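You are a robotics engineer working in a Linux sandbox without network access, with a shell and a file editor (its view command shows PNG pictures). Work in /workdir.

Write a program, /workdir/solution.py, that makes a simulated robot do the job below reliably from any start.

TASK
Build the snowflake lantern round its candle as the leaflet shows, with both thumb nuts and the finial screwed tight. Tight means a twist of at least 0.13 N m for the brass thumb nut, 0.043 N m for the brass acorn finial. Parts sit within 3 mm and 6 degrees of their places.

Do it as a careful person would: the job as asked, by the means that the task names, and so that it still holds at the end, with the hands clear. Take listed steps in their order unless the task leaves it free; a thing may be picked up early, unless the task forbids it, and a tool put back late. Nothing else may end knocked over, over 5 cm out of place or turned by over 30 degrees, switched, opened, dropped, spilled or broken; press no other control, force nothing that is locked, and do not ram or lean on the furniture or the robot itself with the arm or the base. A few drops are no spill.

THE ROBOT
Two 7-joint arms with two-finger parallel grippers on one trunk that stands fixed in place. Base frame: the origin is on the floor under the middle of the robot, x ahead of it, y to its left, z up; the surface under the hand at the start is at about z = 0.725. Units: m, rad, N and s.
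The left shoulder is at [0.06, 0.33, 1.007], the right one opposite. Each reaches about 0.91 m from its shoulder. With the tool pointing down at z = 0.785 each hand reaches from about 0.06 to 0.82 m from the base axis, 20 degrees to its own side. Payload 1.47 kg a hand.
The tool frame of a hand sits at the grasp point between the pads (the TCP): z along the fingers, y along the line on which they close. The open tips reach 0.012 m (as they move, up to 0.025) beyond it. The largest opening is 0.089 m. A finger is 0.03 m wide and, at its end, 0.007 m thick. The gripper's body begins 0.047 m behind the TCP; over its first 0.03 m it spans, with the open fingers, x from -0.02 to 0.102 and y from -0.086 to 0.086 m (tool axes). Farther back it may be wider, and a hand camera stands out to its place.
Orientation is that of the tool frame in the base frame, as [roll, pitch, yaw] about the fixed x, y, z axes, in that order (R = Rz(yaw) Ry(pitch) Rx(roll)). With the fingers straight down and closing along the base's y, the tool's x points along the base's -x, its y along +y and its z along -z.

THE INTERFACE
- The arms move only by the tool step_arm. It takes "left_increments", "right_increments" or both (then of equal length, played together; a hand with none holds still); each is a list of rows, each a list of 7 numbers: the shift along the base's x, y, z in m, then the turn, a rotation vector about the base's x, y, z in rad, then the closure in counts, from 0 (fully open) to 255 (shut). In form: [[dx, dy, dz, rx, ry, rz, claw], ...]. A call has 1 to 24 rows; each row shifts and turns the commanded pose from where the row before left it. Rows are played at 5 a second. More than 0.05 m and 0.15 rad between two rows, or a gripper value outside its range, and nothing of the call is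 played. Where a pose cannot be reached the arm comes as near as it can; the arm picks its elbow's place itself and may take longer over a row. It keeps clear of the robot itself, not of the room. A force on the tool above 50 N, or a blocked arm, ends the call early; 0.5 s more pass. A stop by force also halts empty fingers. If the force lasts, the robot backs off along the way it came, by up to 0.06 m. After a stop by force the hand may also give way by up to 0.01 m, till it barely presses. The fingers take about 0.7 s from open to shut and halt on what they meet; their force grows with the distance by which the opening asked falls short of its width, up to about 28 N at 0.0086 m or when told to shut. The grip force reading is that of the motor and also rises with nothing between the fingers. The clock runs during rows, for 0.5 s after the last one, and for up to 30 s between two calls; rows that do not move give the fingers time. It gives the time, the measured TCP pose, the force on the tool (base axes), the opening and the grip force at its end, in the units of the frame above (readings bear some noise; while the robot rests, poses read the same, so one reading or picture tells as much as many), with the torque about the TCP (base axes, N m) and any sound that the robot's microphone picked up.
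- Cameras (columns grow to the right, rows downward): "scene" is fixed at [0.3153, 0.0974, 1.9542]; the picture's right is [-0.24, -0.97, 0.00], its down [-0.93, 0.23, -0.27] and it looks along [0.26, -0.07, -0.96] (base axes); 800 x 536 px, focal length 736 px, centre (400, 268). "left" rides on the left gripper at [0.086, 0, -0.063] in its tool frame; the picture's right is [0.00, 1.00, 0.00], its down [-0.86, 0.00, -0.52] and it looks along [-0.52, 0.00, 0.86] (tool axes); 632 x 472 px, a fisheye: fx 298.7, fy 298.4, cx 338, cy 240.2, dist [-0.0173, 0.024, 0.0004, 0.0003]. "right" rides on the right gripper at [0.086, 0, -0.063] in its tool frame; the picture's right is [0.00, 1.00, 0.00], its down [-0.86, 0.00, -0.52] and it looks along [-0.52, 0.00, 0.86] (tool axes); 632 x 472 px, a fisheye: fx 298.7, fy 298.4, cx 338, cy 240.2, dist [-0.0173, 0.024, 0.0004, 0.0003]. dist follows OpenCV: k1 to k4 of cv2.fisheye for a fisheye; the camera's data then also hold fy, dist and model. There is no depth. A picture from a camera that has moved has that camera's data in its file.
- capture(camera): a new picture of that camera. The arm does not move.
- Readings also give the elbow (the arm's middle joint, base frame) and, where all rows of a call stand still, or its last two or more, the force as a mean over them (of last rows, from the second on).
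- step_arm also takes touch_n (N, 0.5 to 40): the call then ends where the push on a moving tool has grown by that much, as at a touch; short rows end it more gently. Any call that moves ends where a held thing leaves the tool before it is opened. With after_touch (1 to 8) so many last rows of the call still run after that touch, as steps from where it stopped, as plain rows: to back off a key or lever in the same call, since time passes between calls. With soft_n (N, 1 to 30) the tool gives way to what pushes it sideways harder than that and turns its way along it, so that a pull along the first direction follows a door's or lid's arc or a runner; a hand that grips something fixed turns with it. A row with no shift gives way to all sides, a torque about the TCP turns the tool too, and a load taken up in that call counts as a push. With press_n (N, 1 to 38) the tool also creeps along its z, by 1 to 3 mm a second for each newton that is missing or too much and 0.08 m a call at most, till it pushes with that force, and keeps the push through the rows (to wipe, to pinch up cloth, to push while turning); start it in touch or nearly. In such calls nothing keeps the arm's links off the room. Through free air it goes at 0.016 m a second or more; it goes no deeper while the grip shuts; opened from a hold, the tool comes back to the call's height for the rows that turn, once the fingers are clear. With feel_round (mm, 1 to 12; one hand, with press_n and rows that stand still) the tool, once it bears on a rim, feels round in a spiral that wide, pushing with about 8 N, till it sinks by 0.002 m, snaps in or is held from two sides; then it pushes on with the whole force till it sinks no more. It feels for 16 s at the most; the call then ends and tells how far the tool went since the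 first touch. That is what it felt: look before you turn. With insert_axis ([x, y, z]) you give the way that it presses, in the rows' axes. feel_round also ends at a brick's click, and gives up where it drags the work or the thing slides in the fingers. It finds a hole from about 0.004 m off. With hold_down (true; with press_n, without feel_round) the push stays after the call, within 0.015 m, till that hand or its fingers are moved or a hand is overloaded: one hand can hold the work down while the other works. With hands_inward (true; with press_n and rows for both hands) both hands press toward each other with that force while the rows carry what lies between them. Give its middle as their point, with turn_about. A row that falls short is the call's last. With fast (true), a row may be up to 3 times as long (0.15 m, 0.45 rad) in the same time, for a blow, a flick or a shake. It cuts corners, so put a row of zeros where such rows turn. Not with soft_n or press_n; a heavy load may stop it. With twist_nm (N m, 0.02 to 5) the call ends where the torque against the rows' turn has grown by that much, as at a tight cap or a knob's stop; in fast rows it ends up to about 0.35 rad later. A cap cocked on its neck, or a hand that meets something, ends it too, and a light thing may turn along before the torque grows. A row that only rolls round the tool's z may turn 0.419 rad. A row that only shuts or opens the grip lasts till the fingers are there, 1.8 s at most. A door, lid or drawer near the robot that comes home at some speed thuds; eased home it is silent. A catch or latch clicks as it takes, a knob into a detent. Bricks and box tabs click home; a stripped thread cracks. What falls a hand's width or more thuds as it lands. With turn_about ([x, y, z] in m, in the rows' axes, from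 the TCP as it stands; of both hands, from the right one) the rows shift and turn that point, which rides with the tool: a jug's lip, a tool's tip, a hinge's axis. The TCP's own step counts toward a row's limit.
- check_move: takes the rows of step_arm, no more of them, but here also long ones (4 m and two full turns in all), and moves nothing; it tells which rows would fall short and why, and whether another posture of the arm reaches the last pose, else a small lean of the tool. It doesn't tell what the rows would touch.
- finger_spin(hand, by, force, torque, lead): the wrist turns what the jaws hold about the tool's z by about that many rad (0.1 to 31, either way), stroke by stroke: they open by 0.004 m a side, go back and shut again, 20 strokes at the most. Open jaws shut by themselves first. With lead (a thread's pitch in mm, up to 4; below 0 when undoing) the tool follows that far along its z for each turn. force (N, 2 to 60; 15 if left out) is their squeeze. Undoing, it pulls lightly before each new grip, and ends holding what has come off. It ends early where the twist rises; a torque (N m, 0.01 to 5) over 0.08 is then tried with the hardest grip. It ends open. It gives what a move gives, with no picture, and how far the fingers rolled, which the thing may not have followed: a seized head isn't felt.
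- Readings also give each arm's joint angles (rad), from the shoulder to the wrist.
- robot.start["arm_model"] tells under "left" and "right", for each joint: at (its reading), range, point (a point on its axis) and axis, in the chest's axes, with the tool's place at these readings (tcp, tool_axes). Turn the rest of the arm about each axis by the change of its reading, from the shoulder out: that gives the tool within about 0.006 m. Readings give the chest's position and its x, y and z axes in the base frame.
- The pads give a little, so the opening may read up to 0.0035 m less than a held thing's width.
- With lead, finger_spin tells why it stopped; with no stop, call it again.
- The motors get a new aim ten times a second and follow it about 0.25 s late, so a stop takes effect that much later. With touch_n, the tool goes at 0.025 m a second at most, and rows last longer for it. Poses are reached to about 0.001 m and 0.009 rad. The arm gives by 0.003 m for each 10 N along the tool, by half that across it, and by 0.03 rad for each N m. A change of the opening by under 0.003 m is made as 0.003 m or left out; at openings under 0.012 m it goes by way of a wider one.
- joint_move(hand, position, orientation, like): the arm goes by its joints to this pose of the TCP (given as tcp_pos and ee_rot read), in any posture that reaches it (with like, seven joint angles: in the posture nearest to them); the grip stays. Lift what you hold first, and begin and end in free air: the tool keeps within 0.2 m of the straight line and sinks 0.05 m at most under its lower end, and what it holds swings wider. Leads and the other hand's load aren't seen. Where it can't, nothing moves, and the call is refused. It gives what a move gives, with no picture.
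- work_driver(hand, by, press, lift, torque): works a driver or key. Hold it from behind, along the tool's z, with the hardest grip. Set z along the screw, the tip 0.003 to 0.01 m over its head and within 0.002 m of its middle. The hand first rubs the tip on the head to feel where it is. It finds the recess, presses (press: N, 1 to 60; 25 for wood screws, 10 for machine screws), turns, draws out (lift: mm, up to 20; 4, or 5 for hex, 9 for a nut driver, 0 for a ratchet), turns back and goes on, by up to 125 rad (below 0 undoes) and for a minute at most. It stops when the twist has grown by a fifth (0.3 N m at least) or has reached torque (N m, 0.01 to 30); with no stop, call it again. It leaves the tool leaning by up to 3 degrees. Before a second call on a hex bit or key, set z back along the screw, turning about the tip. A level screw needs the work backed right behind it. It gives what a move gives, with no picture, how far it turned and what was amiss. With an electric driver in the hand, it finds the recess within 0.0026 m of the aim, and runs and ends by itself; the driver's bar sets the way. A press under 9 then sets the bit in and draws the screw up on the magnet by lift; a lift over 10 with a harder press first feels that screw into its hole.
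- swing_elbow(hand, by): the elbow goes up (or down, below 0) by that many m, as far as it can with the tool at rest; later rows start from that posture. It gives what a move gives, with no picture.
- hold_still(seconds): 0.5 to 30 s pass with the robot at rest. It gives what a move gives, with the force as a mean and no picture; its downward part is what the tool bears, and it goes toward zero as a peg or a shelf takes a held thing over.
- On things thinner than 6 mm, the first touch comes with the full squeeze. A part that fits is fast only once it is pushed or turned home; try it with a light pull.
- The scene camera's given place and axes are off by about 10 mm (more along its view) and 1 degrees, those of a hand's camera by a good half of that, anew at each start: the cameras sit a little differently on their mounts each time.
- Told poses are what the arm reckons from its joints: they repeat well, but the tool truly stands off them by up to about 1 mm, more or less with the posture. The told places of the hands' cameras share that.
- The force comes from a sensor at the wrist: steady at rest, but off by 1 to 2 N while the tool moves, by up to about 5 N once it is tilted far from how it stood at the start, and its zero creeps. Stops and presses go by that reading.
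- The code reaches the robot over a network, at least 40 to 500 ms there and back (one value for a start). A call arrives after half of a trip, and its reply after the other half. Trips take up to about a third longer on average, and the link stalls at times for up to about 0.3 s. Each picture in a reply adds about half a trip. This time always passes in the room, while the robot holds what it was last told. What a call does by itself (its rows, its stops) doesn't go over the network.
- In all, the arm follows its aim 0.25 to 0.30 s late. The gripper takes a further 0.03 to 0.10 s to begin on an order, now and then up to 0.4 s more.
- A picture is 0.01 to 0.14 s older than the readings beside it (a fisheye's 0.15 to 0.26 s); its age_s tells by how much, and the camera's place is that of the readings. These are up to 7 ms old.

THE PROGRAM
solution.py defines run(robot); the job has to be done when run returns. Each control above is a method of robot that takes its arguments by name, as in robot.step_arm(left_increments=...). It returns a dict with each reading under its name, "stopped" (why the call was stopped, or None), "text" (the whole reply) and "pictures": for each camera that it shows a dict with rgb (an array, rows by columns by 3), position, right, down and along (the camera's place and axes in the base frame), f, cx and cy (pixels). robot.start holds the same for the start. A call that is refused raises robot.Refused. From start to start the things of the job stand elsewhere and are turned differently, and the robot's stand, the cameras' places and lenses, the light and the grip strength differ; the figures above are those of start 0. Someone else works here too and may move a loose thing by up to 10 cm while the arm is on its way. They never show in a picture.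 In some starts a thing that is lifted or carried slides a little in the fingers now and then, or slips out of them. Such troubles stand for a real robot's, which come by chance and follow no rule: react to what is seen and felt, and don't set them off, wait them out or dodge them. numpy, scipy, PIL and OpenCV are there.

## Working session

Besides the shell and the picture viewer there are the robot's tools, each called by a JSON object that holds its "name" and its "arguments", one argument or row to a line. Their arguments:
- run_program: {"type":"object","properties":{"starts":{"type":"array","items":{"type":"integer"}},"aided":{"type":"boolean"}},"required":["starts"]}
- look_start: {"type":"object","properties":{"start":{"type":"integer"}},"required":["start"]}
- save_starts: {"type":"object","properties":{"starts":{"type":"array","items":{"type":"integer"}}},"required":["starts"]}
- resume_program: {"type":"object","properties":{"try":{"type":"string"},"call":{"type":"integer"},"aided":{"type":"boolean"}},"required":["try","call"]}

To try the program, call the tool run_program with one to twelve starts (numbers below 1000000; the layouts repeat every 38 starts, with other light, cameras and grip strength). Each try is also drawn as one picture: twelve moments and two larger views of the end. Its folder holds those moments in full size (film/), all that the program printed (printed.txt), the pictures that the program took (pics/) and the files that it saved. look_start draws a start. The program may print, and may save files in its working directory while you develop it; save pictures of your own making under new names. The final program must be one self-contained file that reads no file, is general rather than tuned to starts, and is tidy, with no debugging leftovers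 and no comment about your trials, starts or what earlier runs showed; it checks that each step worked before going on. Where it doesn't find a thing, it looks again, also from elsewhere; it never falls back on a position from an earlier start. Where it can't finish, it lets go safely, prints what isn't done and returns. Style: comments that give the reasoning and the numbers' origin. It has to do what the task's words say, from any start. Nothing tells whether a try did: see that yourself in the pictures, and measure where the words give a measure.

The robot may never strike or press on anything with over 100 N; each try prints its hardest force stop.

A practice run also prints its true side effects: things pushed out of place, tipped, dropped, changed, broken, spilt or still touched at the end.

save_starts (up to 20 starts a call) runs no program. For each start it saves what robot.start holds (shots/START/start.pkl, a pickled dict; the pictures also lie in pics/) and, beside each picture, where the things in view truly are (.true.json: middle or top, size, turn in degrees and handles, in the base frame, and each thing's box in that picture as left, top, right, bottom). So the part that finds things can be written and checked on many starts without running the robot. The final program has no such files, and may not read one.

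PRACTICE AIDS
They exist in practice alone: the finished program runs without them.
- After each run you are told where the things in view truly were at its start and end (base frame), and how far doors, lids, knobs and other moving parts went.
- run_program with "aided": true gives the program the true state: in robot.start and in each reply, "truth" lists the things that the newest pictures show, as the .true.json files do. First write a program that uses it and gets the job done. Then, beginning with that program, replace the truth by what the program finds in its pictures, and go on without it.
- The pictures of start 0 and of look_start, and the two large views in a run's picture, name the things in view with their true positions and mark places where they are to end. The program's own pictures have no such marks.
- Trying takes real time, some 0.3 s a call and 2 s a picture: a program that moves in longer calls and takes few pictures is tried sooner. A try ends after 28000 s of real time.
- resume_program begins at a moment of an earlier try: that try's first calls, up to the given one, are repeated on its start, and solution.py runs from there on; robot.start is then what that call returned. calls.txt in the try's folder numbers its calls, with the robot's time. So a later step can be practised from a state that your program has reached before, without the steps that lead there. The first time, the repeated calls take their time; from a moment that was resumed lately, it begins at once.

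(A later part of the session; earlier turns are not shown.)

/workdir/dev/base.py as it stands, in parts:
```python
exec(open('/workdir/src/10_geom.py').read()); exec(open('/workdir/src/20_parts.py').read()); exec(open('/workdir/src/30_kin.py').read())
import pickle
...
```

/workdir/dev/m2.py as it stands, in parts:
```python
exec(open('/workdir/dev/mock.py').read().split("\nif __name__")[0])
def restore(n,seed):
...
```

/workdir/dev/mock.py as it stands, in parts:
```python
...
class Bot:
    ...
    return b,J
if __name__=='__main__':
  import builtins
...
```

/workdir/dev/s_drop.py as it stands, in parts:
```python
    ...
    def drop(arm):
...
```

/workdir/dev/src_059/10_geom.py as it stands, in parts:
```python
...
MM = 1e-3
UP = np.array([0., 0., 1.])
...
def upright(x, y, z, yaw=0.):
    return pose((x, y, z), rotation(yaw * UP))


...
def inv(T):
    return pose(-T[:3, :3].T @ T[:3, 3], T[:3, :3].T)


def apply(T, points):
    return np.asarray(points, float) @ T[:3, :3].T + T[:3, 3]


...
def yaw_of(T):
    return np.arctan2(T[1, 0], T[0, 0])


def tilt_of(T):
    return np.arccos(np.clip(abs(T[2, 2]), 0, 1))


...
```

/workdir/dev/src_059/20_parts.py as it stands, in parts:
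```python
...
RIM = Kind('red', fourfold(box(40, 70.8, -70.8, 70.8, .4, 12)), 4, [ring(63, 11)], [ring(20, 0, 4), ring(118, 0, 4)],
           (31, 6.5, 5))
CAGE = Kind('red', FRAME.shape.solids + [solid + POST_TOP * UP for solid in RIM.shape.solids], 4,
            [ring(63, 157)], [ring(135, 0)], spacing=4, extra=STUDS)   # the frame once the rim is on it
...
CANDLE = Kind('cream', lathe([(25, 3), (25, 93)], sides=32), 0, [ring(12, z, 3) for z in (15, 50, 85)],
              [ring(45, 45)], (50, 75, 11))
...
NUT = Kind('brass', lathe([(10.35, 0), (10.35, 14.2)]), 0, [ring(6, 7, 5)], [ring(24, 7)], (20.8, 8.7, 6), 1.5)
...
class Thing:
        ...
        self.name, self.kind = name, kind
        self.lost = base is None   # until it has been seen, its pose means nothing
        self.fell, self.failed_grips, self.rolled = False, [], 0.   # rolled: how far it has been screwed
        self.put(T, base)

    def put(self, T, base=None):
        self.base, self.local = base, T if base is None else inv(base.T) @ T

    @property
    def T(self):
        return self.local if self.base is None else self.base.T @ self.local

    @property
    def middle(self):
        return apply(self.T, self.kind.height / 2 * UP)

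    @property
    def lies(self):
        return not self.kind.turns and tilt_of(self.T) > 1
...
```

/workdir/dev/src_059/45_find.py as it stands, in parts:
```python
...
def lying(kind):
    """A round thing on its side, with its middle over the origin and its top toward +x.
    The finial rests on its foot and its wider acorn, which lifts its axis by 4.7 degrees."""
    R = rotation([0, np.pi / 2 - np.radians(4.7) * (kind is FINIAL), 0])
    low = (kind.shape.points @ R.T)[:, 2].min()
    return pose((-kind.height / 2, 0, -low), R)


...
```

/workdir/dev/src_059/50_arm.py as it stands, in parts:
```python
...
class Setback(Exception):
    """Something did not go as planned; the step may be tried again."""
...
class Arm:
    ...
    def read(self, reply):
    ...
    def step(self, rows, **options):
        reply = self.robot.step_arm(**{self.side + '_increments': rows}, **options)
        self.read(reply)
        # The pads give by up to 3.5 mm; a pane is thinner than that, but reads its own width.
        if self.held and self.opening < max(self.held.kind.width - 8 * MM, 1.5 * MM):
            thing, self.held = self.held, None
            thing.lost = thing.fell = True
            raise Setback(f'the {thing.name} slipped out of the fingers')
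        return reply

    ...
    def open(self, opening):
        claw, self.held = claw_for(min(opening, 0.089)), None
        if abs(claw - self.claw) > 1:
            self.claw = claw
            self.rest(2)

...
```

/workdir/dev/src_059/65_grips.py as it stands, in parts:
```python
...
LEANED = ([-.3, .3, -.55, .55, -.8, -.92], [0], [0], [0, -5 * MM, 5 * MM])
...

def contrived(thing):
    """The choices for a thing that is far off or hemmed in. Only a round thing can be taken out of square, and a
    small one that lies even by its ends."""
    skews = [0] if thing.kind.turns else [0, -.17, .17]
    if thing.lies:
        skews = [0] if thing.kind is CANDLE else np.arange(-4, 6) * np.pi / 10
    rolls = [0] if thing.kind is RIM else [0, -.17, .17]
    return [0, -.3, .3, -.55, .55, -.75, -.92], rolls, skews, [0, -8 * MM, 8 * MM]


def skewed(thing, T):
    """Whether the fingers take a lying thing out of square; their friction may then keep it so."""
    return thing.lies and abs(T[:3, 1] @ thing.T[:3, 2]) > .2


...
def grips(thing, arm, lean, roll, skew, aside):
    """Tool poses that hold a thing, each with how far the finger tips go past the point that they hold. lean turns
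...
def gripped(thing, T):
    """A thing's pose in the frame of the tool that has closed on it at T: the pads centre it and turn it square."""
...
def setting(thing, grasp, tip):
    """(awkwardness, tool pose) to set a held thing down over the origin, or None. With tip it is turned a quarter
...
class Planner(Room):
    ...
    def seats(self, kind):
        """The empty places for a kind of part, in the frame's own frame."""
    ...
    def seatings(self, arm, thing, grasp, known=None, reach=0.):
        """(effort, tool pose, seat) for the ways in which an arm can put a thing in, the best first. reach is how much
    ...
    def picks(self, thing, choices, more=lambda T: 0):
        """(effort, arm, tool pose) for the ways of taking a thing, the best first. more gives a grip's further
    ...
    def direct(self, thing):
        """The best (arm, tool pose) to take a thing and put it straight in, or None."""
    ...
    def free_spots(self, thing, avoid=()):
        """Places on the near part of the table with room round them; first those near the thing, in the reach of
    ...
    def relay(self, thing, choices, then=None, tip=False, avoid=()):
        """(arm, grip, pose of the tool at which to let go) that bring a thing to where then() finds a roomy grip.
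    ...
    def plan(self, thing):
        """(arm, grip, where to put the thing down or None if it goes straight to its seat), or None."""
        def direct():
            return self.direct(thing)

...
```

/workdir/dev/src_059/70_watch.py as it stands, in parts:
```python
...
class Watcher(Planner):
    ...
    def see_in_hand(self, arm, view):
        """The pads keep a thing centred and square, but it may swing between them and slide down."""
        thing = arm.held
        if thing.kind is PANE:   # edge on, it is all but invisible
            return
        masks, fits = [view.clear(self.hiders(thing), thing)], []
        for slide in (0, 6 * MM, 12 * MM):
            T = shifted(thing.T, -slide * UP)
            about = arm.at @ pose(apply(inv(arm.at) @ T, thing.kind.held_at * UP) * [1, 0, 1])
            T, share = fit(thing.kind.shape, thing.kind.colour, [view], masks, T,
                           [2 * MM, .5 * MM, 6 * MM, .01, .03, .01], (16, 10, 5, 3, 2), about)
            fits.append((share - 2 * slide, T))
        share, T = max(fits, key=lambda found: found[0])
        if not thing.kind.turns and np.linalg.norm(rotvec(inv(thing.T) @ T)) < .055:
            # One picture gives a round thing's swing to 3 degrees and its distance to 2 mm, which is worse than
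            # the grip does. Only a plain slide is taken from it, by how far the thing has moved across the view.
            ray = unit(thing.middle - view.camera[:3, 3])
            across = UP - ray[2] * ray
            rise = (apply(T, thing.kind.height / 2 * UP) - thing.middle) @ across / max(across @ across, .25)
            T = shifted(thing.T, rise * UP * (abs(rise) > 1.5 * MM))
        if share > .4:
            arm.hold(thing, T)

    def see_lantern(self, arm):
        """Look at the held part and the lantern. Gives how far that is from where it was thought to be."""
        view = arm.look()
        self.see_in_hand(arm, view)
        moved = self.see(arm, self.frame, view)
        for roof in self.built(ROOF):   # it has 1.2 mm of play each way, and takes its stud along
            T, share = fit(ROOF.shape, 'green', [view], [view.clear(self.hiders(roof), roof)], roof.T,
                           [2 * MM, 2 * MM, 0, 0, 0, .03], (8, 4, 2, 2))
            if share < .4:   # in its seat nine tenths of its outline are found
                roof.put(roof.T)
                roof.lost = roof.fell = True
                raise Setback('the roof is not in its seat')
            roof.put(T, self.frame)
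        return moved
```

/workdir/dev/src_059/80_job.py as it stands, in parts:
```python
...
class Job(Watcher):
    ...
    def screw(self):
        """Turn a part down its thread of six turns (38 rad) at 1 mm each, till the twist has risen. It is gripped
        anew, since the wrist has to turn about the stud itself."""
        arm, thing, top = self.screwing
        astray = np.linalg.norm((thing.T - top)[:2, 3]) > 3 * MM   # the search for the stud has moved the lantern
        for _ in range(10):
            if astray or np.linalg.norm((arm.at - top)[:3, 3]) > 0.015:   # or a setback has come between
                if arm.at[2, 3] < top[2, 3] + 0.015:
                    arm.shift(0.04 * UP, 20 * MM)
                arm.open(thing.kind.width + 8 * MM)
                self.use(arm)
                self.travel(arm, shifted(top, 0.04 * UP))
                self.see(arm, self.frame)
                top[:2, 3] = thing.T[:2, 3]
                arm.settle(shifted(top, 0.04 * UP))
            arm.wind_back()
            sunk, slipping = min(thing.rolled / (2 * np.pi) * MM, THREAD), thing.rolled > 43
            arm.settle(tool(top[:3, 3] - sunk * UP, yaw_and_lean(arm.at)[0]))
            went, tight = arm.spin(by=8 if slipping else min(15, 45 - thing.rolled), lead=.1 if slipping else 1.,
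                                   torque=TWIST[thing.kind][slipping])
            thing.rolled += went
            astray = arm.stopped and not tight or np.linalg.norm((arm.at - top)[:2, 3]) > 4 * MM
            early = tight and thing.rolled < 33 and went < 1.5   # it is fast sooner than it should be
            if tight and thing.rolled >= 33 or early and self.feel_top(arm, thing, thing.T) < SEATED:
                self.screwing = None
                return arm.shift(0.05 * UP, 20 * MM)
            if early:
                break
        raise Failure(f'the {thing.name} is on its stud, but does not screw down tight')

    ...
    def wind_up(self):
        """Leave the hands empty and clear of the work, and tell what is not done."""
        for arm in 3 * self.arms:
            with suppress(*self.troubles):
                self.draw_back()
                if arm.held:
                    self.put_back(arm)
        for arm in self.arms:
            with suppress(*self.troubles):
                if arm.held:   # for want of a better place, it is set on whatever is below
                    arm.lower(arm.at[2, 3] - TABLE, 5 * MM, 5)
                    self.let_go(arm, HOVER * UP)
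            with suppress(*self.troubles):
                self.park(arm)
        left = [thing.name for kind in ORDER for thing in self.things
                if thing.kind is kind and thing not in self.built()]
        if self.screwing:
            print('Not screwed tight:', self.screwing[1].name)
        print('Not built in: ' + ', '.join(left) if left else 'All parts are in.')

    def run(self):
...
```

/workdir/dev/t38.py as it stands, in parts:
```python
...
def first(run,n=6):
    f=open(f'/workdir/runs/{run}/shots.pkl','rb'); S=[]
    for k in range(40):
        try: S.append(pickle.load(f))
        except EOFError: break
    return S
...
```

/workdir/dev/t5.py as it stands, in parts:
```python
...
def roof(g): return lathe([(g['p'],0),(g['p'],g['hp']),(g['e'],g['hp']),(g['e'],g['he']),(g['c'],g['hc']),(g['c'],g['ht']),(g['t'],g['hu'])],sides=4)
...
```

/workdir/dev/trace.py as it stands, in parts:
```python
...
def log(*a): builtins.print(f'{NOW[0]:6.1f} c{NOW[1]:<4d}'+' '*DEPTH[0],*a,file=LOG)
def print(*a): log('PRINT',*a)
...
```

{"name": "run_program", "arguments": {
  "starts": [205,206,207,208,209,210,211,212,213,214],
  "aided": true
}}

```text
start 205: the program ran to its end; ended at 1573 s after 790 calls; force stops 0; side effects: none; picture: runs/059_start205/film.png
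truly, at the start (base frame, m): red lantern frame middle [0.561, -0.144, 0.81], turned -102.0 degrees; cream church candle middle [0.419, -0.29, 0.772], turned -32.0 degrees; snowflake pane middle [0.529, 0.049, 0.793], turned -95.0 degrees; snowflake pane middle [0.577, 0.046, 0.793], turned -95.0 degrees; snowflake pane middle [0.621, 0.042, 0.793], turned -95.0 degrees; snowflake pane middle [0.669, 0.039, 0.793], turned -95.0 degrees; red top rim middle [0.545, -0.447, 0.731], turned -92.0 degrees; green lantern roof middle [0.83, 0.162, 0.761], turned -128.0 degrees; brass thumb nut middle [0.705, -0.249, 0.732], turned -104.0 degrees; brass thumb nut middle [0.521, -0.292, 0.732], turned -38.0 degrees; brass acorn finial middle [0.583, 0.247, 0.737], turned 84.0 degrees; pane holder middle [0.599, 0.044, 0.739], turned -95.0 degrees
truly, at the end (base frame, m): red lantern frame middle [0.56, -0.144, 0.81], turned -102.0 degrees; snowflake pane middle [0.506, -0.133, 0.807], turned -103.0 degrees; red top rim middle [0.56, -0.145, 0.877], turned -102.0 degrees; green lantern roof middle [0.56, -0.145, 0.911], turned 78.0 degrees; brass thumb nut middle [0.603, -0.211, 0.89], turned -132.0 degrees; brass thumb nut middle [0.517, -0.078, 0.89], turned 77.0 degrees; brass acorn finial middle [0.601, -0.284, 0.737], turned 74.0 degrees

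start 206: the program ran to its end; ended at 1510 s after 657 calls; force stops 0; side effects: none; picture: runs/059_start206/film.png
truly, at the start (base frame, m): red lantern frame middle [0.62, -0.006, 0.81], turned -98.0 degrees; cream church candle middle [0.764, -0.187, 0.772], turned 49.0 degrees; snowflake pane middle [0.565, 0.2, 0.793], turned -99.0 degrees; snowflake pane middle [0.613, 0.192, 0.793], turned -99.0 degrees; snowflake pane middle [0.656, 0.186, 0.793], turned -99.0 degrees; snowflake pane middle [0.703, 0.178, 0.793], turned -99.0 degrees; red top rim middle [0.596, -0.322, 0.731], turned -19.0 degrees; green lantern roof middle [0.639, 0.355, 0.761], turned 172.0 degrees; brass thumb nut middle [0.403, -0.027, 0.732], turned -107.0 degrees; brass thumb nut middle [0.646, -0.189, 0.732], turned 21.0 degrees; brass acorn finial middle [0.765, 0.021, 0.737], turned -139.0 degrees
truly, at the end (base frame, m): red lantern frame middle [0.535, 0.02, 0.81], turned -97.0 degrees; snowflake pane middle [0.48, 0.027, 0.807], turned 83.0 degrees; red top rim middle [0.535, 0.019, 0.877], turned 82.0 degrees; green lantern roof middle [0.535, 0.019, 0.911], turned -97.0 degrees; brass thumb nut middle [0.584, -0.043, 0.89], turned 138.0 degrees; brass thumb nut middle [0.487, 0.082, 0.89], turned -156.0 degrees; brass acorn finial middle [0.535, 0.019, 0.955], turned 75.0 degrees

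start 207: the program ran to its end; ended at 1593 s after 719 calls; force stops 0; side effects: none; picture: runs/059_start207/film.png
truly, at the start (base frame, m): red lantern frame middle [0.463, -0.015, 0.81], turned -13.0 degrees; cream church candle middle [0.642, -0.09, 0.772], turned -106.0 degrees; snowflake pane middle [0.499, 0.266, 0.793], turned -112.0 degrees; snowflake pane middle [0.544, 0.248, 0.793], turned -112.0 degrees; snowflake pane middle [0.584, 0.231, 0.793], turned -112.0 degrees; snowflake pane middle [0.629, 0.214, 0.793], turned -112.0 degrees; red top rim middle [0.761, -0.271, 0.731], turned 90.0 degrees; green lantern roof middle [0.538, 0.481, 0.761], turned -117.0 degrees; brass thumb nut middle [0.547, -0.243, 0.732], turned -54.0 degrees; brass thumb nut middle [0.722, 0.113, 0.732], turned -116.0 degrees; brass acorn finial middle [0.611, 0.035, 0.737], turned 12.0 degrees; pane holder middle [0.564, 0.24, 0.739], turned -112.0 degrees
truly, at the end (base frame, m): red lantern frame middle [0.462, -0.015, 0.81], turned -14.0 degrees; snowflake pane middle [0.407, -0.001, 0.807], turned -104.0 degrees; snowflake pane middle [0.475, 0.04, 0.807], turned 166.0 degrees; red top rim middle [0.463, -0.014, 0.877], turned -14.0 degrees; green lantern roof middle [0.462, -0.015, 0.911], turned 166.0 degrees; brass thumb nut middle [0.394, -0.056, 0.89], turned 54.0 degrees; brass thumb nut middle [0.53, 0.026, 0.89], turned 14.0 degrees; brass acorn finial middle [0.462, -0.015, 0.955], turned -110.0 degrees

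start 208: the program ran to its end; ended at 2309 s after 1035 calls; force stops 0; side effects: none; picture: runs/059_start208/film.png
truly, at the start (base frame, m): red lantern frame middle [0.64, 0.004, 0.81], turned 82.0 degrees; cream church candle middle [0.51, -0.036, 0.772], turned 91.0 degrees; snowflake pane middle [0.488, 0.217, 0.793], turned -64.0 degrees; snowflake pane middle [0.531, 0.238, 0.793], turned -64.0 degrees; snowflake pane middle [0.571, 0.257, 0.793], turned -64.0 degrees; snowflake pane middle [0.614, 0.278, 0.793], turned -64.0 degrees; red top rim middle [0.574, -0.228, 0.731], turned -135.0 degrees; green lantern roof middle [0.811, 0.389, 0.761], turned -54.0 degrees; brass thumb nut middle [0.353, 0.017, 0.732], turned 82.0 degrees; brass thumb nut middle [0.712, -0.144, 0.732], turned 132.0 degrees; brass acorn finial middle [0.603, 0.421, 0.737], turned 71.0 degrees; pane holder middle [0.551, 0.248, 0.739], turned -64.0 degrees
truly, at the end (base frame, m): red lantern frame middle [0.528, 0.011, 0.81], turned 82.0 degrees; cream church candle middle [0.528, 0.011, 0.785], turned 139.0 degrees; snowflake pane middle [0.472, 0.019, 0.807], turned -98.0 degrees; snowflake pane middle [0.535, 0.067, 0.807], turned -7.0 degrees; snowflake pane middle [0.583, 0.004, 0.807], turned -98.0 degrees; snowflake pane middle [0.52, -0.045, 0.807], turned -8.0 degrees; red top rim middle [0.527, 0.012, 0.877], turned -98.0 degrees; green lantern roof middle [0.811, 0.389, 0.761], turned -54.0 degrees; brass thumb nut middle [0.48, 0.074, 0.89], turned 77.0 degrees; brass thumb nut middle [0.62, 0.04, 0.735], turned -4.0 degrees; brass acorn finial middle [0.603, 0.421, 0.737], turned 71.0 degrees

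start 209: the program ran to its end; ended at 1609 s after 735 calls; force stops 0; side effects: none; picture: runs/059_start209/film.png
truly, at the start (base frame, m): red lantern frame middle [0.568, -0.046, 0.81], turned -61.0 degrees; cream church candle middle [0.72, -0.07, 0.772], turned -29.0 degrees; snowflake pane middle [0.568, 0.158, 0.793], turned -94.0 degrees; snowflake pane middle [0.616, 0.154, 0.793], turned -94.0 degrees; snowflake pane middle [0.66, 0.151, 0.793], turned -94.0 degrees; snowflake pane middle [0.707, 0.147, 0.793], turned -94.0 degrees; red top rim middle [0.641, -0.25, 0.731], turned -1.0 degrees; green lantern roof middle [0.726, 0.39, 0.761], turned -93.0 degrees; brass thumb nut middle [0.381, -0.344, 0.732], turned -73.0 degrees; brass thumb nut middle [0.432, -0.211, 0.732], turned -60.0 degrees; brass acorn finial middle [0.51, 0.389, 0.737], turned 136.0 degrees
truly, at the end (base frame, m): red lantern frame middle [0.566, -0.046, 0.81], turned -61.0 degrees; snowflake pane middle [0.594, -0.095, 0.807], turned -151.0 degrees; snowflake pane middle [0.538, 0.003, 0.807], turned -151.0 degrees; snowflake pane middle [0.518, -0.074, 0.807], turned -61.0 degrees; red top rim middle [0.565, -0.046, 0.877], turned -60.0 degrees; green lantern roof middle [0.566, -0.046, 0.911], turned 30.0 degrees; brass thumb nut middle [0.643, -0.067, 0.89], turned 23.0 degrees; brass thumb nut middle [0.49, -0.025, 0.89], turned -148.0 degrees; brass acorn finial middle [0.566, -0.046, 0.955], turned 149.0 degrees

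start 210: the program ran to its end; ended at 1380 s after 557 calls; force stops 0; side effects: none; picture: runs/059_start210/film.png
truly, at the start (base frame, m): red lantern frame middle [0.453, -0.111, 0.81], turned -93.0 degrees; cream church candle middle [0.588, -0.155, 0.772], turned 151.0 degrees; snowflake pane middle [0.468, 0.204, 0.793], turned -120.0 degrees; snowflake pane middle [0.509, 0.18, 0.793], turned -120.0 degrees; snowflake pane middle [0.547, 0.158, 0.793], turned -120.0 degrees; snowflake pane middle [0.589, 0.134, 0.793], turned -120.0 degrees; red top rim middle [0.723, -0.357, 0.731], turned -111.0 degrees; green lantern roof middle [0.74, 0.294, 0.761], turned -6.0 degrees; brass thumb nut middle [0.62, -0.026, 0.732], turned -24.0 degrees; brass thumb nut middle [0.417, -0.283, 0.732], turned -176.0 degrees; brass acorn finial middle [0.509, 0.325, 0.737], turned 10.0 degrees; pane holder middle [0.528, 0.169, 0.739], turned -120.0 degrees
truly, at the end (base frame, m): red lantern frame middle [0.453, -0.111, 0.81], turned -92.0 degrees; snowflake pane middle [0.397, -0.108, 0.807], turned -92.0 degrees; red top rim middle [0.453, -0.11, 0.877], turned 87.0 degrees; green lantern roof middle [0.453, -0.11, 0.911], turned -93.0 degrees; brass thumb nut middle [0.507, -0.169, 0.89], turned 166.0 degrees; brass thumb nut middle [0.4, -0.053, 0.89], turned -33.0 degrees; brass acorn finial middle [0.453, -0.11, 0.955], turned -35.0 degrees

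start 211: the program ran to its end; ended at 1930 s after 983 calls; force stops 0; side effects: none; picture: runs/059_start211/film.png
truly, at the start (base frame, m): red lantern frame middle [0.555, -0.173, 0.81], turned -156.0 degrees; cream church candle middle [0.717, -0.29, 0.772], turned -87.0 degrees; snowflake pane middle [0.46, 0.079, 0.793], turned -111.0 degrees; snowflake pane middle [0.505, 0.062, 0.793], turned -111.0 degrees; snowflake pane middle [0.546, 0.047, 0.793], turned -111.0 degrees; snowflake pane middle [0.591, 0.03, 0.793], turned -111.0 degrees; red top rim middle [0.672, -0.411, 0.731], turned 84.0 degrees; green lantern roof middle [0.673, 0.298, 0.761], turned -62.0 degrees; brass thumb nut middle [0.695, -0.539, 0.732], turned -176.0 degrees; brass thumb nut middle [0.382, -0.275, 0.732], turned -161.0 degrees; brass acorn finial middle [0.887, 0.128, 0.737], turned 125.0 degrees; pane holder middle [0.526, 0.054, 0.739], turned -111.0 degrees
truly, at the end (base frame, m): red lantern frame middle [0.555, -0.172, 0.81], turned -156.0 degrees; cream church candle middle [0.555, -0.172, 0.785], turned 163.0 degrees; snowflake pane middle [0.577, -0.224, 0.807], turned -156.0 degrees; snowflake pane middle [0.606, -0.15, 0.807], turned 114.0 degrees; red top rim middle [0.555, -0.172, 0.877], turned 24.0 degrees; green lantern roof middle [0.673, 0.298, 0.761], turned -62.0 degrees; brass thumb nut middle [0.583, -0.098, 0.89], turned 23.0 degrees; brass thumb nut middle [0.494, -0.014, 0.735], turned -6.0 degrees; brass acorn finial middle [0.887, 0.128, 0.737], turned 125.0 degrees

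start 212: the program ran to its end; ended at 1810 s after 847 calls; force stops 0; side effects: none; picture: runs/059_start212/film.png
truly, at the start (base frame, m): red lantern frame middle [0.557, -0.053, 0.81], turned -86.0 degrees; cream church candle middle [0.531, -0.23, 0.772], turned -9.0 degrees; snowflake pane middle [0.52, 0.111, 0.793], turned -91.0 degrees; snowflake pane middle [0.568, 0.11, 0.793], turned -91.0 degrees; snowflake pane middle [0.611, 0.109, 0.793], turned -91.0 degrees; snowflake pane middle [0.659, 0.108, 0.793], turned -91.0 degrees; red top rim middle [0.738, -0.32, 0.731], turned -114.0 degrees; green lantern roof middle [0.699, 0.34, 0.761], turned 42.0 degrees; brass thumb nut middle [0.397, -0.095, 0.732], turned -82.0 degrees; brass thumb nut middle [0.668, -0.11, 0.732], turned 131.0 degrees; brass acorn finial middle [0.515, 0.307, 0.737], turned 28.0 degrees
truly, at the end (base frame, m): red lantern frame middle [0.563, -0.061, 0.81], turned -88.0 degrees; snowflake pane middle [0.56, -0.005, 0.807], turned 2.0 degrees; snowflake pane middle [0.506, -0.063, 0.807], turned -88.0 degrees; red top rim middle [0.563, -0.062, 0.877], turned 93.0 degrees; green lantern roof middle [0.563, -0.062, 0.911], turned -87.0 degrees; brass thumb nut middle [0.505, -0.007, 0.89], turned 103.0 degrees; brass thumb nut middle [0.62, -0.115, 0.89], turned -178.0 degrees; brass acorn finial middle [0.563, -0.062, 0.955], turned 150.0 degrees

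start 213: the program ran to its end; ended at 1233 s after 445 calls; force stops 0; side effects: none; picture: runs/059_start213/film.png
truly, at the start (base frame, m): red lantern frame middle [0.606, 0.064, 0.81], turned -93.0 degrees; cream church candle middle [0.557, -0.095, 0.772], turned -97.0 degrees; snowflake pane middle [0.435, 0.239, 0.793], turned -71.0 degrees; snowflake pane middle [0.48, 0.255, 0.793], turned -71.0 degrees; snowflake pane middle [0.522, 0.27, 0.793], turned -71.0 degrees; snowflake pane middle [0.567, 0.286, 0.793], turned -71.0 degrees; red top rim middle [0.716, -0.331, 0.731], turned 39.0 degrees; green lantern roof middle [0.766, 0.464, 0.761], turned 57.0 degrees; brass thumb nut middle [0.71, 0.196, 0.732], turned -160.0 degrees; brass thumb nut middle [0.71, -0.077, 0.732], turned -167.0 degrees; brass acorn finial middle [0.709, 0.315, 0.737], turned 103.0 degrees
truly, at the end (base frame, m): red lantern frame middle [0.605, 0.064, 0.81], turned -94.0 degrees; snowflake pane middle [0.549, 0.067, 0.807], turned 86.0 degrees; red top rim middle [0.604, 0.064, 0.877], turned 87.0 degrees; green lantern roof middle [0.605, 0.064, 0.911], turned 177.0 degrees; brass thumb nut middle [0.657, 0.005, 0.89], turned -171.0 degrees; brass thumb nut middle [0.553, 0.124, 0.89], turned 40.0 degrees; brass acorn finial middle [0.605, 0.064, 0.955], turned 76.0 degrees

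start 214: the program ran to its end; ended at 1776 s after 818 calls; force stops 0; side effects: none; picture: runs/059_start214/film.png
truly, at the start (base frame, m): red lantern frame middle [0.651, -0.048, 0.81], turned -88.0 degrees; cream church candle middle [0.72, -0.216, 0.772], turned 5.0 degrees; snowflake pane middle [0.565, 0.125, 0.793], turned -85.0 degrees; snowflake pane middle [0.612, 0.129, 0.793], turned -85.0 degrees; snowflake pane middle [0.656, 0.132, 0.793], turned -85.0 degrees; snowflake pane middle [0.704, 0.137, 0.793], turned -85.0 degrees; red top rim middle [0.707, -0.388, 0.731], turned 79.0 degrees; green lantern roof middle [0.669, 0.417, 0.761], turned -64.0 degrees; brass thumb nut middle [0.625, -0.192, 0.732], turned 57.0 degrees; brass thumb nut middle [0.447, -0.292, 0.732], turned -168.0 degrees; brass acorn finial middle [0.515, -0.005, 0.737], turned 177.0 degrees
truly, at the end (base frame, m): red lantern frame middle [0.481, -0.046, 0.81], turned -88.0 degrees; cream church candle middle [0.481, -0.046, 0.785], turned 177.0 degrees; snowflake pane middle [0.425, -0.048, 0.807], turned 91.0 degrees; snowflake pane middle [0.48, 0.01, 0.807], turned -178.0 degrees; snowflake pane middle [0.482, -0.102, 0.807], turned -178.0 degrees; red top rim middle [0.481, -0.047, 0.877], turned 92.0 degrees; green lantern roof middle [0.481, -0.047, 0.911], turned 2.0 degrees; brass thumb nut middle [0.538, -0.1, 0.89], turned 67.0 degrees; brass thumb nut middle [0.423, 0.009, 0.89], turned -36.0 degrees; brass acorn finial middle [0.481, -0.047, 0.955], turned 116.0 degrees
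```

```bash
cd /workdir && for s in 205 208 211; do echo "== $s"; grep "PRINT\|STAGED" runs/059_start$s/log.txt | cut -c1-120 | awk '{$1=""; k=$0; sub(/^ c[0-9]+ +/,"",k); if (k!=p) print; p=k}' | head -16; done; echo; grep -c STAGED runs/059_*/log.txt | sed 's/.*start//' | tr '\n' ' '; echo; grep -h "PUSHED" runs/059_*/log.txt | sed 's/.*PUSHED//' | awk '{print ($0 ~ /feel/ ? "F":"P"), substr($NF,1,5)}' | sort | uniq -c | tr '\n' ';'
```

```text
== 205
 c316 STAGED nut <0.6374 -0.2238 0.9599 y-115.4 t0.3>
 c317 PRINT Setback: the nut slipped out of the fingers
 c411 STAGED other nut <0.5208 -0.2919 0.9295 y-115.0 t0.3>
 c412 PRINT Setback: the other nut slipped out of the fingers
 c531 PRINT Setback: no free way for the right arm
 c579 STAGED finial <0.4695 0.0967 1.0197 y27.3 t0.4>
 c580 PRINT Setback: the finial slipped out of the fingers
 c784 PRINT Not done: the finial is on its stud, but does not screw down tight
 c790 PRINT Not screwed tight: finial
 c790 PRINT All parts are in.
== 208
 c269 PRINT Setback: the rim slipped out of the fingers
 c351 STAGED other nut <0.6962 -0.1297 0.9616 y150.3 t0.2>
 c352 PRINT Setback: the other nut slipped out of the fingers
 c502 STAGED other nut <0.6818 -0.0801 0.9625 y103.6 t0.1>
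 c503 PRINT Setback: the other nut slipped out of the fingers
 c569 PRINT Setback: no way to bring the other nut to its place
 c1035 PRINT Not built in: other nut, roof, finial
== 211
 c83 STAGED candle <0.6625 -0.2514 1.0138 y70.1 t0.3>
 c84 PRINT Setback: the candle slipped out of the fingers
 c318 PRINT Setback: the pane slipped out of the fingers
 c357 PRINT Setback: the rim slipped out of the fingers
 c403 STAGED rim <0.5827 -0.2793 0.9709 y-36.6 t0.4>
 c404 PRINT Setback: the rim slipped out of the fingers
 c522 STAGED other nut <0.3800 -0.2591 0.9627 y-114.3 t0.2>
 c523 PRINT Setback: the other nut slipped out of the fingers
 c572 STAGED other nut <0.3796 -0.2682 0.9613 y-151.9 t0.2>
 c573 PRINT Setback: the other nut slipped out of the fingers
 c688 PRINT Setback: no way to bring the other nut to its place
 c983 PRINT Not built in: other nut, roof, finial

205/log.txt:3 206/log.txt:3 207/log.txt:2 208/log.txt:2 209/log.txt:4 210/log.txt:0 211/log.txt:4 212/log.txt:6 213/log.txt:0 214/log.txt:5 
      5 F 0.888;      1 P 0.883;      6 P 0.888;      7 P 0.889;      1 P 0.893;      3 P 0.894;      1 P 0.895;      1 P 0.941;      5 P 0.942;      1 P 0.943;      1 P 0.944;
```

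```bash
cd /workdir && awk '/c580 /,/END/' runs/059_start205/log.txt | grep -v " look \| park \|swing_el\|enter True [flhr][reo][a-z]* <\|wind_back\|draw_back" | cut -c1-200 | head -48
```

```text
1262.7 c580  PRINT Setback: the finial slipped out of the fingers
1264.0 c581  survey
1300.5 c607   = enter True finial <0.5281 0.2836 0.7348 y-89.7 t85.3> ttilt 85 err [0.2, -0.5, -0.6] yaw -29.7 
1300.5 c607  build_in finial
1300.5 c607   take right finial <0.5282 0.2503 0.7559 y90.3 t45.8>
1322.9 c616    = see 0.0006 finial <0.5280 0.2841 0.7348 y-89.1 t85.3> ttilt 85 err [0.3, -0.0, -0.6] yaw -29.1 
1324.5 c618    = see 0.0004 finial <0.5281 0.2838 0.7348 y-89.5 t85.3> ttilt 85 err [0.3, -0.3, -0.6] yaw -29.5 
1337.2 c627   = take True op 0.0229 
1337.2 c627   put_down right <0.4333 0.2200 0.7599 y180.0 t39.5>
1345.3 c632    = see_in_hand None grasp [8.2, -0.0, 38.7] tilt 0.3  ttilt 0 err [0.5, -0.2, 0.5] yaw 7.7 
1350.8 c634     STOP in row 11 (right hand): the force on the tool changed by as mu [0.4329, 0.2197, 0.7605] [-0.1, 0.6, -0.5] [-0.05, -0.03, -0.06] {}
1350.8 c634    = lower True (0.0160)<0.4329 0.2197 0.7605 y180.0 t39.5>[-0.1  0.6 -0.5] foot 0.7255 
1353.7 c636   take right finial <0.4512 0.2197 0.7627 y144.6 t0.0>
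1358.1 c640    = see 0.0004 finial <0.4509 0.2195 0.7250 y0.0 t0.0> ttilt 0 err [-0.1, -0.5, 0.1] yaw 8.0 
1359.7 c642    = see 0.0004 finial <0.4512 0.2197 0.7250 y0.0 t0.0> ttilt 0 err [0.2, -0.3, 0.1] yaw 8.0 
1372.1 c651   = take True op 0.0229 
1372.1 c651   bring right
1377.4 c654    = see_in_hand None grasp [0.5, -0.0, 41.5] tilt 0.4  ttilt 1 err [0.4, -0.9, -3.3] yaw 5.2 
1377.4 c654    = see 0.0007 frame <0.5605 -0.1455 0.7250 y77.8 t0.0> ttilt 0 err [0.5, -1.5, -6.0] yaw -0.2 
1377.4 c654   = bring <-0.0003 0.0002 0.2113 y0.0 t0.0>  
1377.4 c654   set_on_stud right <-0.0003 0.0002 0.2113 y0.0 t0.0>
1384.0 c660    = hover True <0.5593 -0.1468 0.9922 y32.5 t0.2> 
1385.3 c661    = weigh 1.3100  
1388.4 c662     STOP in row 12 (right hand): the force on the tool changed by as mu [0.5594, -0.1471, 0.9849] [0.1, 0.4, -0.7] [-0.09, 0.04, 0.01] {}
1388.4 c662    = lower True (0.0150)<0.5594 -0.1471 0.9849 y32.5 t0.2>[ 0.1  0.4 -0.7] foot 0.9434 
1390.6 c663    PUSHED {'press_n': 5} foot 0.9433
1392.3 c664   screw
1401.7 c670    SPIN {'hand': 'right', 'by': 15, 'lead': 1.0, 'torque': 0.11} {'stopped': 'the jaws are shut, and hold nothing', 'time_s': 1401.7, 'fingers rolled': 0.0, 'strokes': 0} [0.5603, -0.147, 
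1407.4 c675    = see 0.0004 frame <0.5608 -0.1453 0.7250 y77.7 t0.0> ttilt 0 err [0.8, -1.3, -6.0] yaw -0.3 
1415.4 c679    SPIN {'hand': 'right', 'by': 15, 'lead': 1.0, 'torque': 0.11} {'stopped': 'the jaws are shut, and hold nothing', 'time_s': 1415.4, 'fingers rolled': 0.0, 'strokes': 0} [0.5606, -0.1454,
1421.0 c684    = see 0.0002 frame <0.5608 -0.1454 0.7250 y77.7 t0.0> ttilt 0 err [0.8, -1.4, -6.0] yaw -0.3 
1430.3 c689    SPIN {'hand': 'right', 'by': 15, 'lead': 1.0, 'torque': 0.11} {'stopped': 'the jaws are shut, and hold nothing', 'time_s': 1430.3, 'fingers rolled': 0.0, 'strokes': 0} [0.5608, -0.1467,
1436.2 c694    = see 0.0003 frame <0.5610 -0.1453 0.7250 y77.7 t0.0> ttilt 0 err [1.0, -1.3, -6.0] yaw -0.3 
1450.8 c704    SPIN {'hand': 'right', 'by': 15, 'lead': 1.0, 'torque': 0.11} {'stopped': 'the jaws are shut, and hold nothing', 'time_s': 1450.8, 'fingers rolled': 0.0, 'strokes': 0} [0.561, -0.1446, 
1456.6 c709    = see 0.0003 frame <0.5607 -0.1452 0.7250 y77.8 t0.0> ttilt 0 err [0.7, -1.2, -6.0] yaw -0.2 
1469.2 c717    SPIN {'hand': 'right', 'by': 15, 'lead': 1.0, 'torque': 0.11} {'stopped': 'the grip shut on nothing', 'time_s': 1469.2, 'fingers rolled': 0.0, 'strokes': 0} [0.5601, -0.1454, 0.9715] [-
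1475.2 c722    = see 0.0001 frame <0.5607 -0.1453 0.7250 y77.8 t0.0> ttilt 0 err [0.7, -1.3, -6.0] yaw -0.2 
1483.7 c726    SPIN {'hand': 'right', 'by': 15, 'lead': 1.0, 'torque': 0.11} {'stopped': 'the jaws are shut, and hold nothing', 'time_s': 1483.7, 'fingers rolled': 0.0, 'strokes': 0} [0.5607, -0.1457,
1489.3 c731    = see 0.0003 frame <0.5609 -0.1455 0.7250 y77.8 t0.0> ttilt 0 err [0.9, -1.5, -6.0] yaw -0.2 
1503.1 c740    SPIN {'hand': 'right', 'by': 15, 'lead': 1.0, 'torque': 0.11} {'stopped': 'the jaws are shut, and hold nothing', 'time_s': 1503.1, 'fingers rolled': 0.0, 'strokes': 0} [0.5608, -0.1457,
1509.0 c745    = see 0.0000 frame <0.5609 -0.1455 0.7250 y77.7 t0.0> ttilt 0 err [0.9, -1.5, -6.0] yaw -0.3 
1521.8 c753    SPIN {'hand': 'right', 'by': 15, 'lead': 1.0, 'torque': 0.11} {'stopped': 'the jaws are shut, and hold nothing', 'time_s': 1521.8, 'fingers rolled': 0.0, 'strokes': 0} [0.5595, -0.145, 
1527.7 c758    = see 0.0002 frame <0.5608 -0.1456 0.7250 y77.8 t0.0> ttilt 0 err [0.8, -1.6, -6.0] yaw -0.2 
1541.7 c767    SPIN {'hand': 'right', 'by': 15, 'lead': 1.0, 'torque': 0.11} {'stopped': 'the jaws are shut, and hold nothing', 'time_s': 1541.7, 'fingers rolled': 0.0, 'strokes': 0} [0.5599, -0.1455,
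1547.6 c772    = see 0.0002 frame <0.5609 -0.1456 0.7250 y77.8 t0.0> ttilt 0 err [0.9, -1.6, -6.0] yaw -0.2 
1564.3 c784    SPIN {'hand': 'right', 'by': 15, 'lead': 1.0, 'torque': 0.11} {'stopped': 'the jaws are shut, and hold nothing', 'time_s': 1564.3, 'fingers rolled': 0.0, 'strokes': 0} [0.5611, -0.1452,
1564.3 c784  PRINT Not done: the finial is on its stud, but does not screw down tight
1564.3 c784  wind_up
```

```bash
cd /workdir && cat > dev/slides2.py <<'EOF'
import glob,re
import numpy as np
out={}
for d in sorted(glob.glob('runs/0[3-9]*_start*')):
    try: L=open(d+'/log.txt').read().split('\n')
    except: continue
    if not L or not L[0].startswith('   0.0 c0'): continue
    cur=None; on=False
    for l in L:
        m=re.search(r'build_in (.*)',l)
        if m: cur=m.group(1).strip().split()[-1]; on=False
        if re.search(r' bring (left|right)',l): on=True; first=True
        if re.search(r' put_(back|down) ',l): on=False
        m=re.search(r'see_in_hand None grasp \[([-\d.]+), ([-\d.]+), ([-\d.]+)\].*ttilt (\S+) err \[([-\d.]+), ([-\d.]+), ([-\d.]+)\]',l)
        if m and on and first:
            first=False
            out.setdefault(cur,[]).append((float(m.group(3)),float(m.group(7)),d[5:]))
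for k in ('nut','finial','roof','candle'):
    g=np.array([p[:2] for p in out[k]]); g-=np.median(g,0)
    print(k,len(g),[(round(a,1),round(a+b,1),p[2][-3:]) for (a,b),p in zip(g.tolist(),out[k]) if abs(a)>1.6 or abs(a+b)>1.6])
EOF
python dev/slides2.py; echo "(estimated slide, true slide)"; grep -h -A3 "= weigh" runs/05[1279]_*/log.txt | grep -c "screw$"; grep -h -B3 " screw$" runs/0[345]*_*/log.txt | grep -c weigh
```

```text
nut 225 [(-2.4, -0.6, '110'), (1.8, 1.2, '117'), (2.5, 3.5, '128'), (-1.6, -0.7, '131'), (-0.9, -1.8, '139'), (0.3, 2.8, '160'), (-1.0, -1.8, '165'), (-0.2, 1.7, '180'), (0.8, 3.7, '198'), (-1.1, -1.6, '212')]
finial 107 [(-1.7, -0.8, 't26'), (-2.0, -1.3, 't29'), (-1.8, 0.1, '113'), (1.3, 4.0, '117'), (1.0, 1.8, '119'), (-2.5, -0.6, '122'), (-2.6, -1.2, '123'), (-1.9, -0.3, '124'), (-1.9, -0.2, '125'), (-1.7, 0.2, '128'), (-2.5, -1.1, '129'), (-2.9, 0.5, '132'), (0.3, 2.1, '136'), (0.5, 2.3, '140'), (0.4, 2.0, '153'), (2.9, -0.1, '167'), (2.0, 1.6, '180'), (0.8, 1.7, '188'), (4.1, 0.5, '205')]
roof 108 [(-1.9, -1.2, 't27'), (4.7, 4.6, '119'), (4.0, 3.8, '130'), (-2.0, -0.1, '132'), (5.3, 5.0, '134'), (4.1, 3.0, '146'), (6.7, 6.4, '153'), (4.0, 3.4, '160'), (3.2, 3.4, '163'), (5.1, 5.5, '192'), (6.0, 5.8, '194'), (5.3, 4.8, '196'), (3.2, 2.7, '198')]
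candle 125 [(-2.8, -0.9, 't21'), (-2.1, -0.2, 't25'), (-2.5, -0.6, 't26'), (-1.8, -0.2, 't27'), (-1.9, 0.0, 't31'), (-1.7, -0.3, '112'), (-2.7, -0.4, '114'), (-2.0, 0.1, '117'), (-1.9, 0.5, '118'), (-2.1, -0.6, '120'), (-1.8, 0.3, '121'), (-2.3, -1.1, '124'), (-3.1, -1.0, '128'), (-2.0, -0.4, '128'), (-3.2, -1.1, '129'), (-2.0, -0.6, '131'), (-2.8, 0.0, '131'), (-3.7, -0.7, '131'), (-3.2, -0.1, '131'), (4.7, 4.1, '134'), (3.4, 1.9, '148'), (0.0, -2.6, '152'), (0.5, 2.2, '153'), (2.6, 4.1, '163'), (-2.7, -1.0, '188'), (5.2, 5.9, '203'), (-3.0, -1.1, '212')]
(estimated slide, true slide)
90
181
```

```bash
cd /workdir && python - <<'EOF'
def sub(p,old,new):
    s=open(p).read(); assert s.count(old)==1,(p,old); open(p,'w').write(s.replace(old,new))
sub('src/70_watch.py','''            # One picture gives a round thing's swing to 3 degrees and its distance to 2 mm, which is worse than
            # the grip does. Only a plain slide is taken from it, by how far the thing has moved across the view.
''','''            # One picture gives a round thing's swing to 3 degrees and its distance to 2 mm, which is worse than the
            # grip does. Only a plain slide is taken from it, by how far the thing has moved across the view; and only
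            # the candle's, since a brass part can't slide farther than that reading scatters (4 mm).
''')
sub('src/70_watch.py','''rise * UP * (abs(rise) > 1.5 * MM))''','''rise * UP * (thing.kind is CANDLE and abs(rise) > 1.5 * MM))''')
sub('src/80_job.py','''            thing.rolled += went
''','''            thing.rolled += went
            if not thing.rolled and 'nothing' in str(arm.stopped):
                self.screwing = None
                thing.drop()
                raise Setback(f'the {thing.name} has fallen off its stud')
''')
sub('src/80_job.py','''        print('Not built in: ' + ', '.join(left) if left else 'All parts are in.')
''','''        if left:
            print('Not built in:', ', '.join(left))
        elif not self.screwing:
            print('All parts are in.')
''')
sub('src/20_parts.py','''    @property
    def T(self):
''','''    def drop(self):
        """It has fallen, or may have: it has to be found anew, and may lie any way."""
        self.put(self.T)
        self.lost = self.fell = True

    @property
    def T(self):
''')
sub('src/50_arm.py','''            thing.lost = thing.fell = True
''','''            thing.drop()
''')
sub('src/70_watch.py','''                roof.put(roof.T)
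                roof.lost = roof.fell = True
''','''                roof.drop()
''')
sub('src/80_job.py','''            thing.lost = thing.fell = True
''','''            thing.drop()
''')
EOF
cat > dev/hem.py <<'EOF'
import sys; A=sys.argv[1:]; sys.argv=sys.argv[:1]
src=open('/workdir/dev/mock.py').read().split("if __name__=='__main__':")[0]; exec(src)
def load(run):
    f=open(f'/workdir/runs/{run}/shots.pkl','rb')
    while True:
        try: s=pickle.load(f)
        except EOFError: break
    b=Bot(0); J=Job(b); named=lambda n:next(t for t in J.things if t.name==n)
    for t,(n,T,base,lost,held) in zip(J.things,s['things']): t.put(T); t.lost=False
    for t,(n,T,base,lost,held) in zip(J.things,s['things']):
        if base: t.put(T,named(base))
    J.frame.kind=CAGE; return J,named
if __name__=='__main__':
  for run in A:
    J,named=load(run); t=named('other nut'); t.fell=True
    print(run,t.middle,t.T[:3,2],[(o.name,np.round(apply(inv(o.T),t.middle),4),np.round(o.T[:3,:3].T@t.T[:3,2],2)) for o in (J.frame,J.holder)])
    for name,ch in (('contrived',contrived(t)),('wide',([0,-.3,.3,-.55,.55,-.75,.75,-.92],[0,-.17,.17,-.35,.35],np.arange(-4,6)*np.pi/10,[0,-8*MM,8*MM,-11*MM,11*MM]))):
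        t0=time.time(); P=J.picks(t,ch); print(name,len(P),'%.0fs'%(time.time()-t0),[(round(e,2),a.side,np.round(np.degrees([yaw_of(T),tilt_of(T)])),np.round(apply(inv(T),t.middle)*1e3)) for e,a,T in P[:3]])
EOF
python dev/hem.py 059_start208 059_start211
```

```text
059_start208 [0.622 0.038 0.735] [ 0.972 -0.234 -0.   ] [('frame', array([ 0.039, -0.09 ,  0.01 ]), array([-0.1 , -0.99, -0.  ])), ('holder', array([ 0.218, -0.028,  0.01 ]), array([ 0.63,  0.77, -0.  ]))]
contrived 0 8s []
wide 0 17s []
059_start211 [ 0.494 -0.013  0.735] [-0.063 -0.998 -0.   ] [('frame', array([0.01 , 0.169, 0.01 ]), array([-0.47, -0.88, -0.  ])), ('holder', array([-0.075,  0.005,  0.01 ]), array([-0.96, -0.3 , -0.  ]))]
contrived 0 4s []
wide 7 10s [(np.float64(1.55), 'left', array([68.,  0.]), array([13., -0., 21.])), (np.float64(1.59), 'right', array([68.,  0.]), array([13., -0., 21.])), (np.float64(2.28), 'left', array([68., 10.]), array([13., -0., 22.]))]
```

```bash
cd /workdir && python - <<'EOF'
def sub(p,old,new):
    s=open(p).read(); assert s.count(old)==1,(p,old); open(p,'w').write(s.replace(old,new))
sub('src/65_grips.py','''    """The choices for a thing that is far off or hemmed in. Only a round thing can be taken out of square, and a
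    small one that lies even by its ends."""
''','''    """The choices for a thing that is far off or hemmed in. Only a round thing can be taken out of square; a small
    one that lies even by its ends, or with the very edge of the pads where it has rolled against something."""
''')
sub('src/65_grips.py','''    skews = [0] if thing.kind.turns else [0, -.17, .17]
    if thing.lies:
        skews = [0] if thing.kind is CANDLE else np.arange(-4, 6) * np.pi / 10
    rolls = [0] if thing.kind is RIM else [0, -.17, .17]
    return [0, -.3, .3, -.55, .55, -.75, -.92], rolls, skews, [0, -8 * MM, 8 * MM]
''','''    skews, asides = [0] if thing.kind.turns or thing.lies else [0, -.17, .17], [0, -8, 8]
    if thing.lies and thing.kind is not CANDLE:
        skews, asides = np.arange(-4, 6) * np.pi / 10, [0, -8, 8, -11, 11]
    rolls = [0] if thing.kind is RIM else [0, -.17, .17]
    return [0, -.3, .3, -.55, .55, -.75, -.92], rolls, skews, np.array(asides) * MM
''')
EOF
python - <<'EOF'
import sys; sys.argv=['x']
exec(open('/workdir/dev/hem.py').read().split("if __name__=='__main__':\n  for run")[0])
J,named=load('059_start211'); t=named('other nut'); t.fell=True
t0=time.time(); w=J.plan(t); print(time.time()-t0, w and (w[0].side,np.round(w[1],3),np.round(w[2],3)))
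EOF
grep -n "c688\|c573" runs/059_start211/log.txt | head -3 | cut -c1-150; grep -n " look " runs/059_start211/log.txt | awk '$2 ~ /c6[0-9][0-9]/ || $3 ~ /c6[0-9][0-9]/' | head -8 | cut -c1-100
```

```text
9.835124731063843 None
381:1125.2 c573  PRINT Setback: the other nut slipped out of the fingers
382:1125.2 c573  draw_back
449:1333.3 c688    look 102 right <0.4512 -0.0447 0.9331 y-76.3 t0.1>
392:1174.6 c602   look 88 right <0.5669 0.0422 1.0798 y118.7 t0.3>
402:1197.1 c609     look 89 left <0.3760 -0.2644 0.8286 y-121.7 t0.2>
404:1198.8 c611     look 90 left <0.3746 -0.2620 0.7990 y-122.2 t0.2>
408:1216.3 c620    look 91 left <0.4504 -0.0601 0.7980 y88.1 t0.2>
415:1238.4 c631     look 92 right <0.4498 -0.0608 0.8283 y124.6 t0.0>
417:1240.8 c633     look 93 right <0.4515 -0.0603 0.7982 y124.6 t0.0>
428:1266.9 c651   look 94 right <0.4990 -0.4206 1.0811 y-90.1 t0.3>
429:1271.4 c655   look 95 right <0.5406 -0.0991 1.0803 y-90.0 t0.1>
```

```bash
cd /workdir && python - <<'EOF'
import sys; sys.argv=['x']
exec(open('/workdir/dev/hem.py').read().split("if __name__=='__main__':\n  for run")[0])
J,named=load('059_start211'); t=named('other nut'); t.fell=True
P=J.picks(t,contrived(t)); print(len(P))
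for e,a,T in P[:5]:
    s=setting(t,gripped(t,T),False); print(round(e,2),a.side,np.round(gripped(t,T)[:3,3]*1e3),skewed(t,T),s and round(s[0],2))
EOF
```

```text
7
1.55 left [19. -3. 21.] True 0.0
1.59 right [19. -3. 21.] True 0.0
2.28 left [19. -2. 22.] True 0.03
2.33 right [19. -2. 22.] True 0.03
2.39 left [19. -3. 21.] True 0.03
```

```bash
cd /workdir && python - <<'EOF'
import sys; sys.argv=['x']
exec(open('/workdir/dev/hem.py').read().split("if __name__=='__main__':\n  for run")[0])
J,named=load('059_start211'); t=named('other nut'); t.fell=True
print([(o.name,np.round(o.middle[:2],2)) for o in J.things if not o.base], [np.round((J.frame.T@s)[:3,3],3) for s in J.seats(NUT)])
sp=J.free_spots(t); print(len(sp),np.round(sp[:4],2).tolist())
t.put(upright(*sp[0])); print('direct',J.direct(t) is not None)
for a in J.arms:
    for T,_ in list(grips(t,a,0,0,0,0))[:1]:
        print(a.side,len(J.seatings(a,t,gripped(t,T))))
t.put(upright(*sp[0],0.3)@lying(NUT)); w=J.relay(t,LEANED,lambda:J.direct(t),tip=True); print('tip',w is not None)
EOF
```

```text
[('frame', array([ 0.55, -0.17])), ('leaflet', array([ 0.88, -0.16])), ('holder', array([0.53, 0.05])), ('roof', array([0.67, 0.3 ])), ('finial', array([0.89, 0.13])), ('other nut', array([ 0.49, -0.01]))] [array([ 0.527, -0.246,  0.883])]
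25 [[0.45, -0.06, 0.72], [0.45, 0.28, 0.72], [0.53, 0.24, 0.72], [0.37, -0.06, 0.72]]
direct True
left 0
right 7
tip False
```

```bash
cd /workdir && python - <<'EOF'
import sys; sys.argv=['x']
exec(open('/workdir/dev/hem.py').read().split("if __name__=='__main__':\n  for run")[0])
J,named=load('059_start211'); t=named('other nut'); t.fell=True
R=J.relay; D=[0]; N=[0]
def relay(thing,choices,then=None,tip=False,avoid=()):
    D[0]+=1; P=len(J.picks(thing,choices)); r=R(thing,choices,then,tip,avoid); D[0]-=1; N[0]+=1
    if N[0]<14 or D[0]==0: print(' '*D[0],np.round(thing.middle,2),np.round(thing.T[:3,2],2),len(choices[0]),tip,P,r is not None)
    return r
J.relay=relay
J.plan(t)
EOF
```

```text
 [ 0.49 -0.01  0.74] [-0.06 -1.   -0.  ] 6 True 0 False
 [ 0.49 -0.01  0.74] [0.06 1.   0.  ] 6 True 0 False
 [ 0.49 -0.01  0.74] [0.06 1.   0.  ] 1 False 0 False
 [ 0.49 -0.01  0.74] [0.06 1.   0.  ] 6 False 0 False
 [ 0.49 -0.01  0.74] [0.06 1.   0.  ] 7 False 0 False
```

```bash
cd /workdir && sed -i 's/\[0, -8, 8, -11, 11\]/[0, -8, 8, -12, 12]/' src/65_grips.py && echo "dict(run='059_start211',call=688,fell=['other nut'],until='roof')" > dev/res.txt && python dev/build.py dev/trace.py dev/resume.py && wc -l solution.py
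```

```text
2267 solution.py
```

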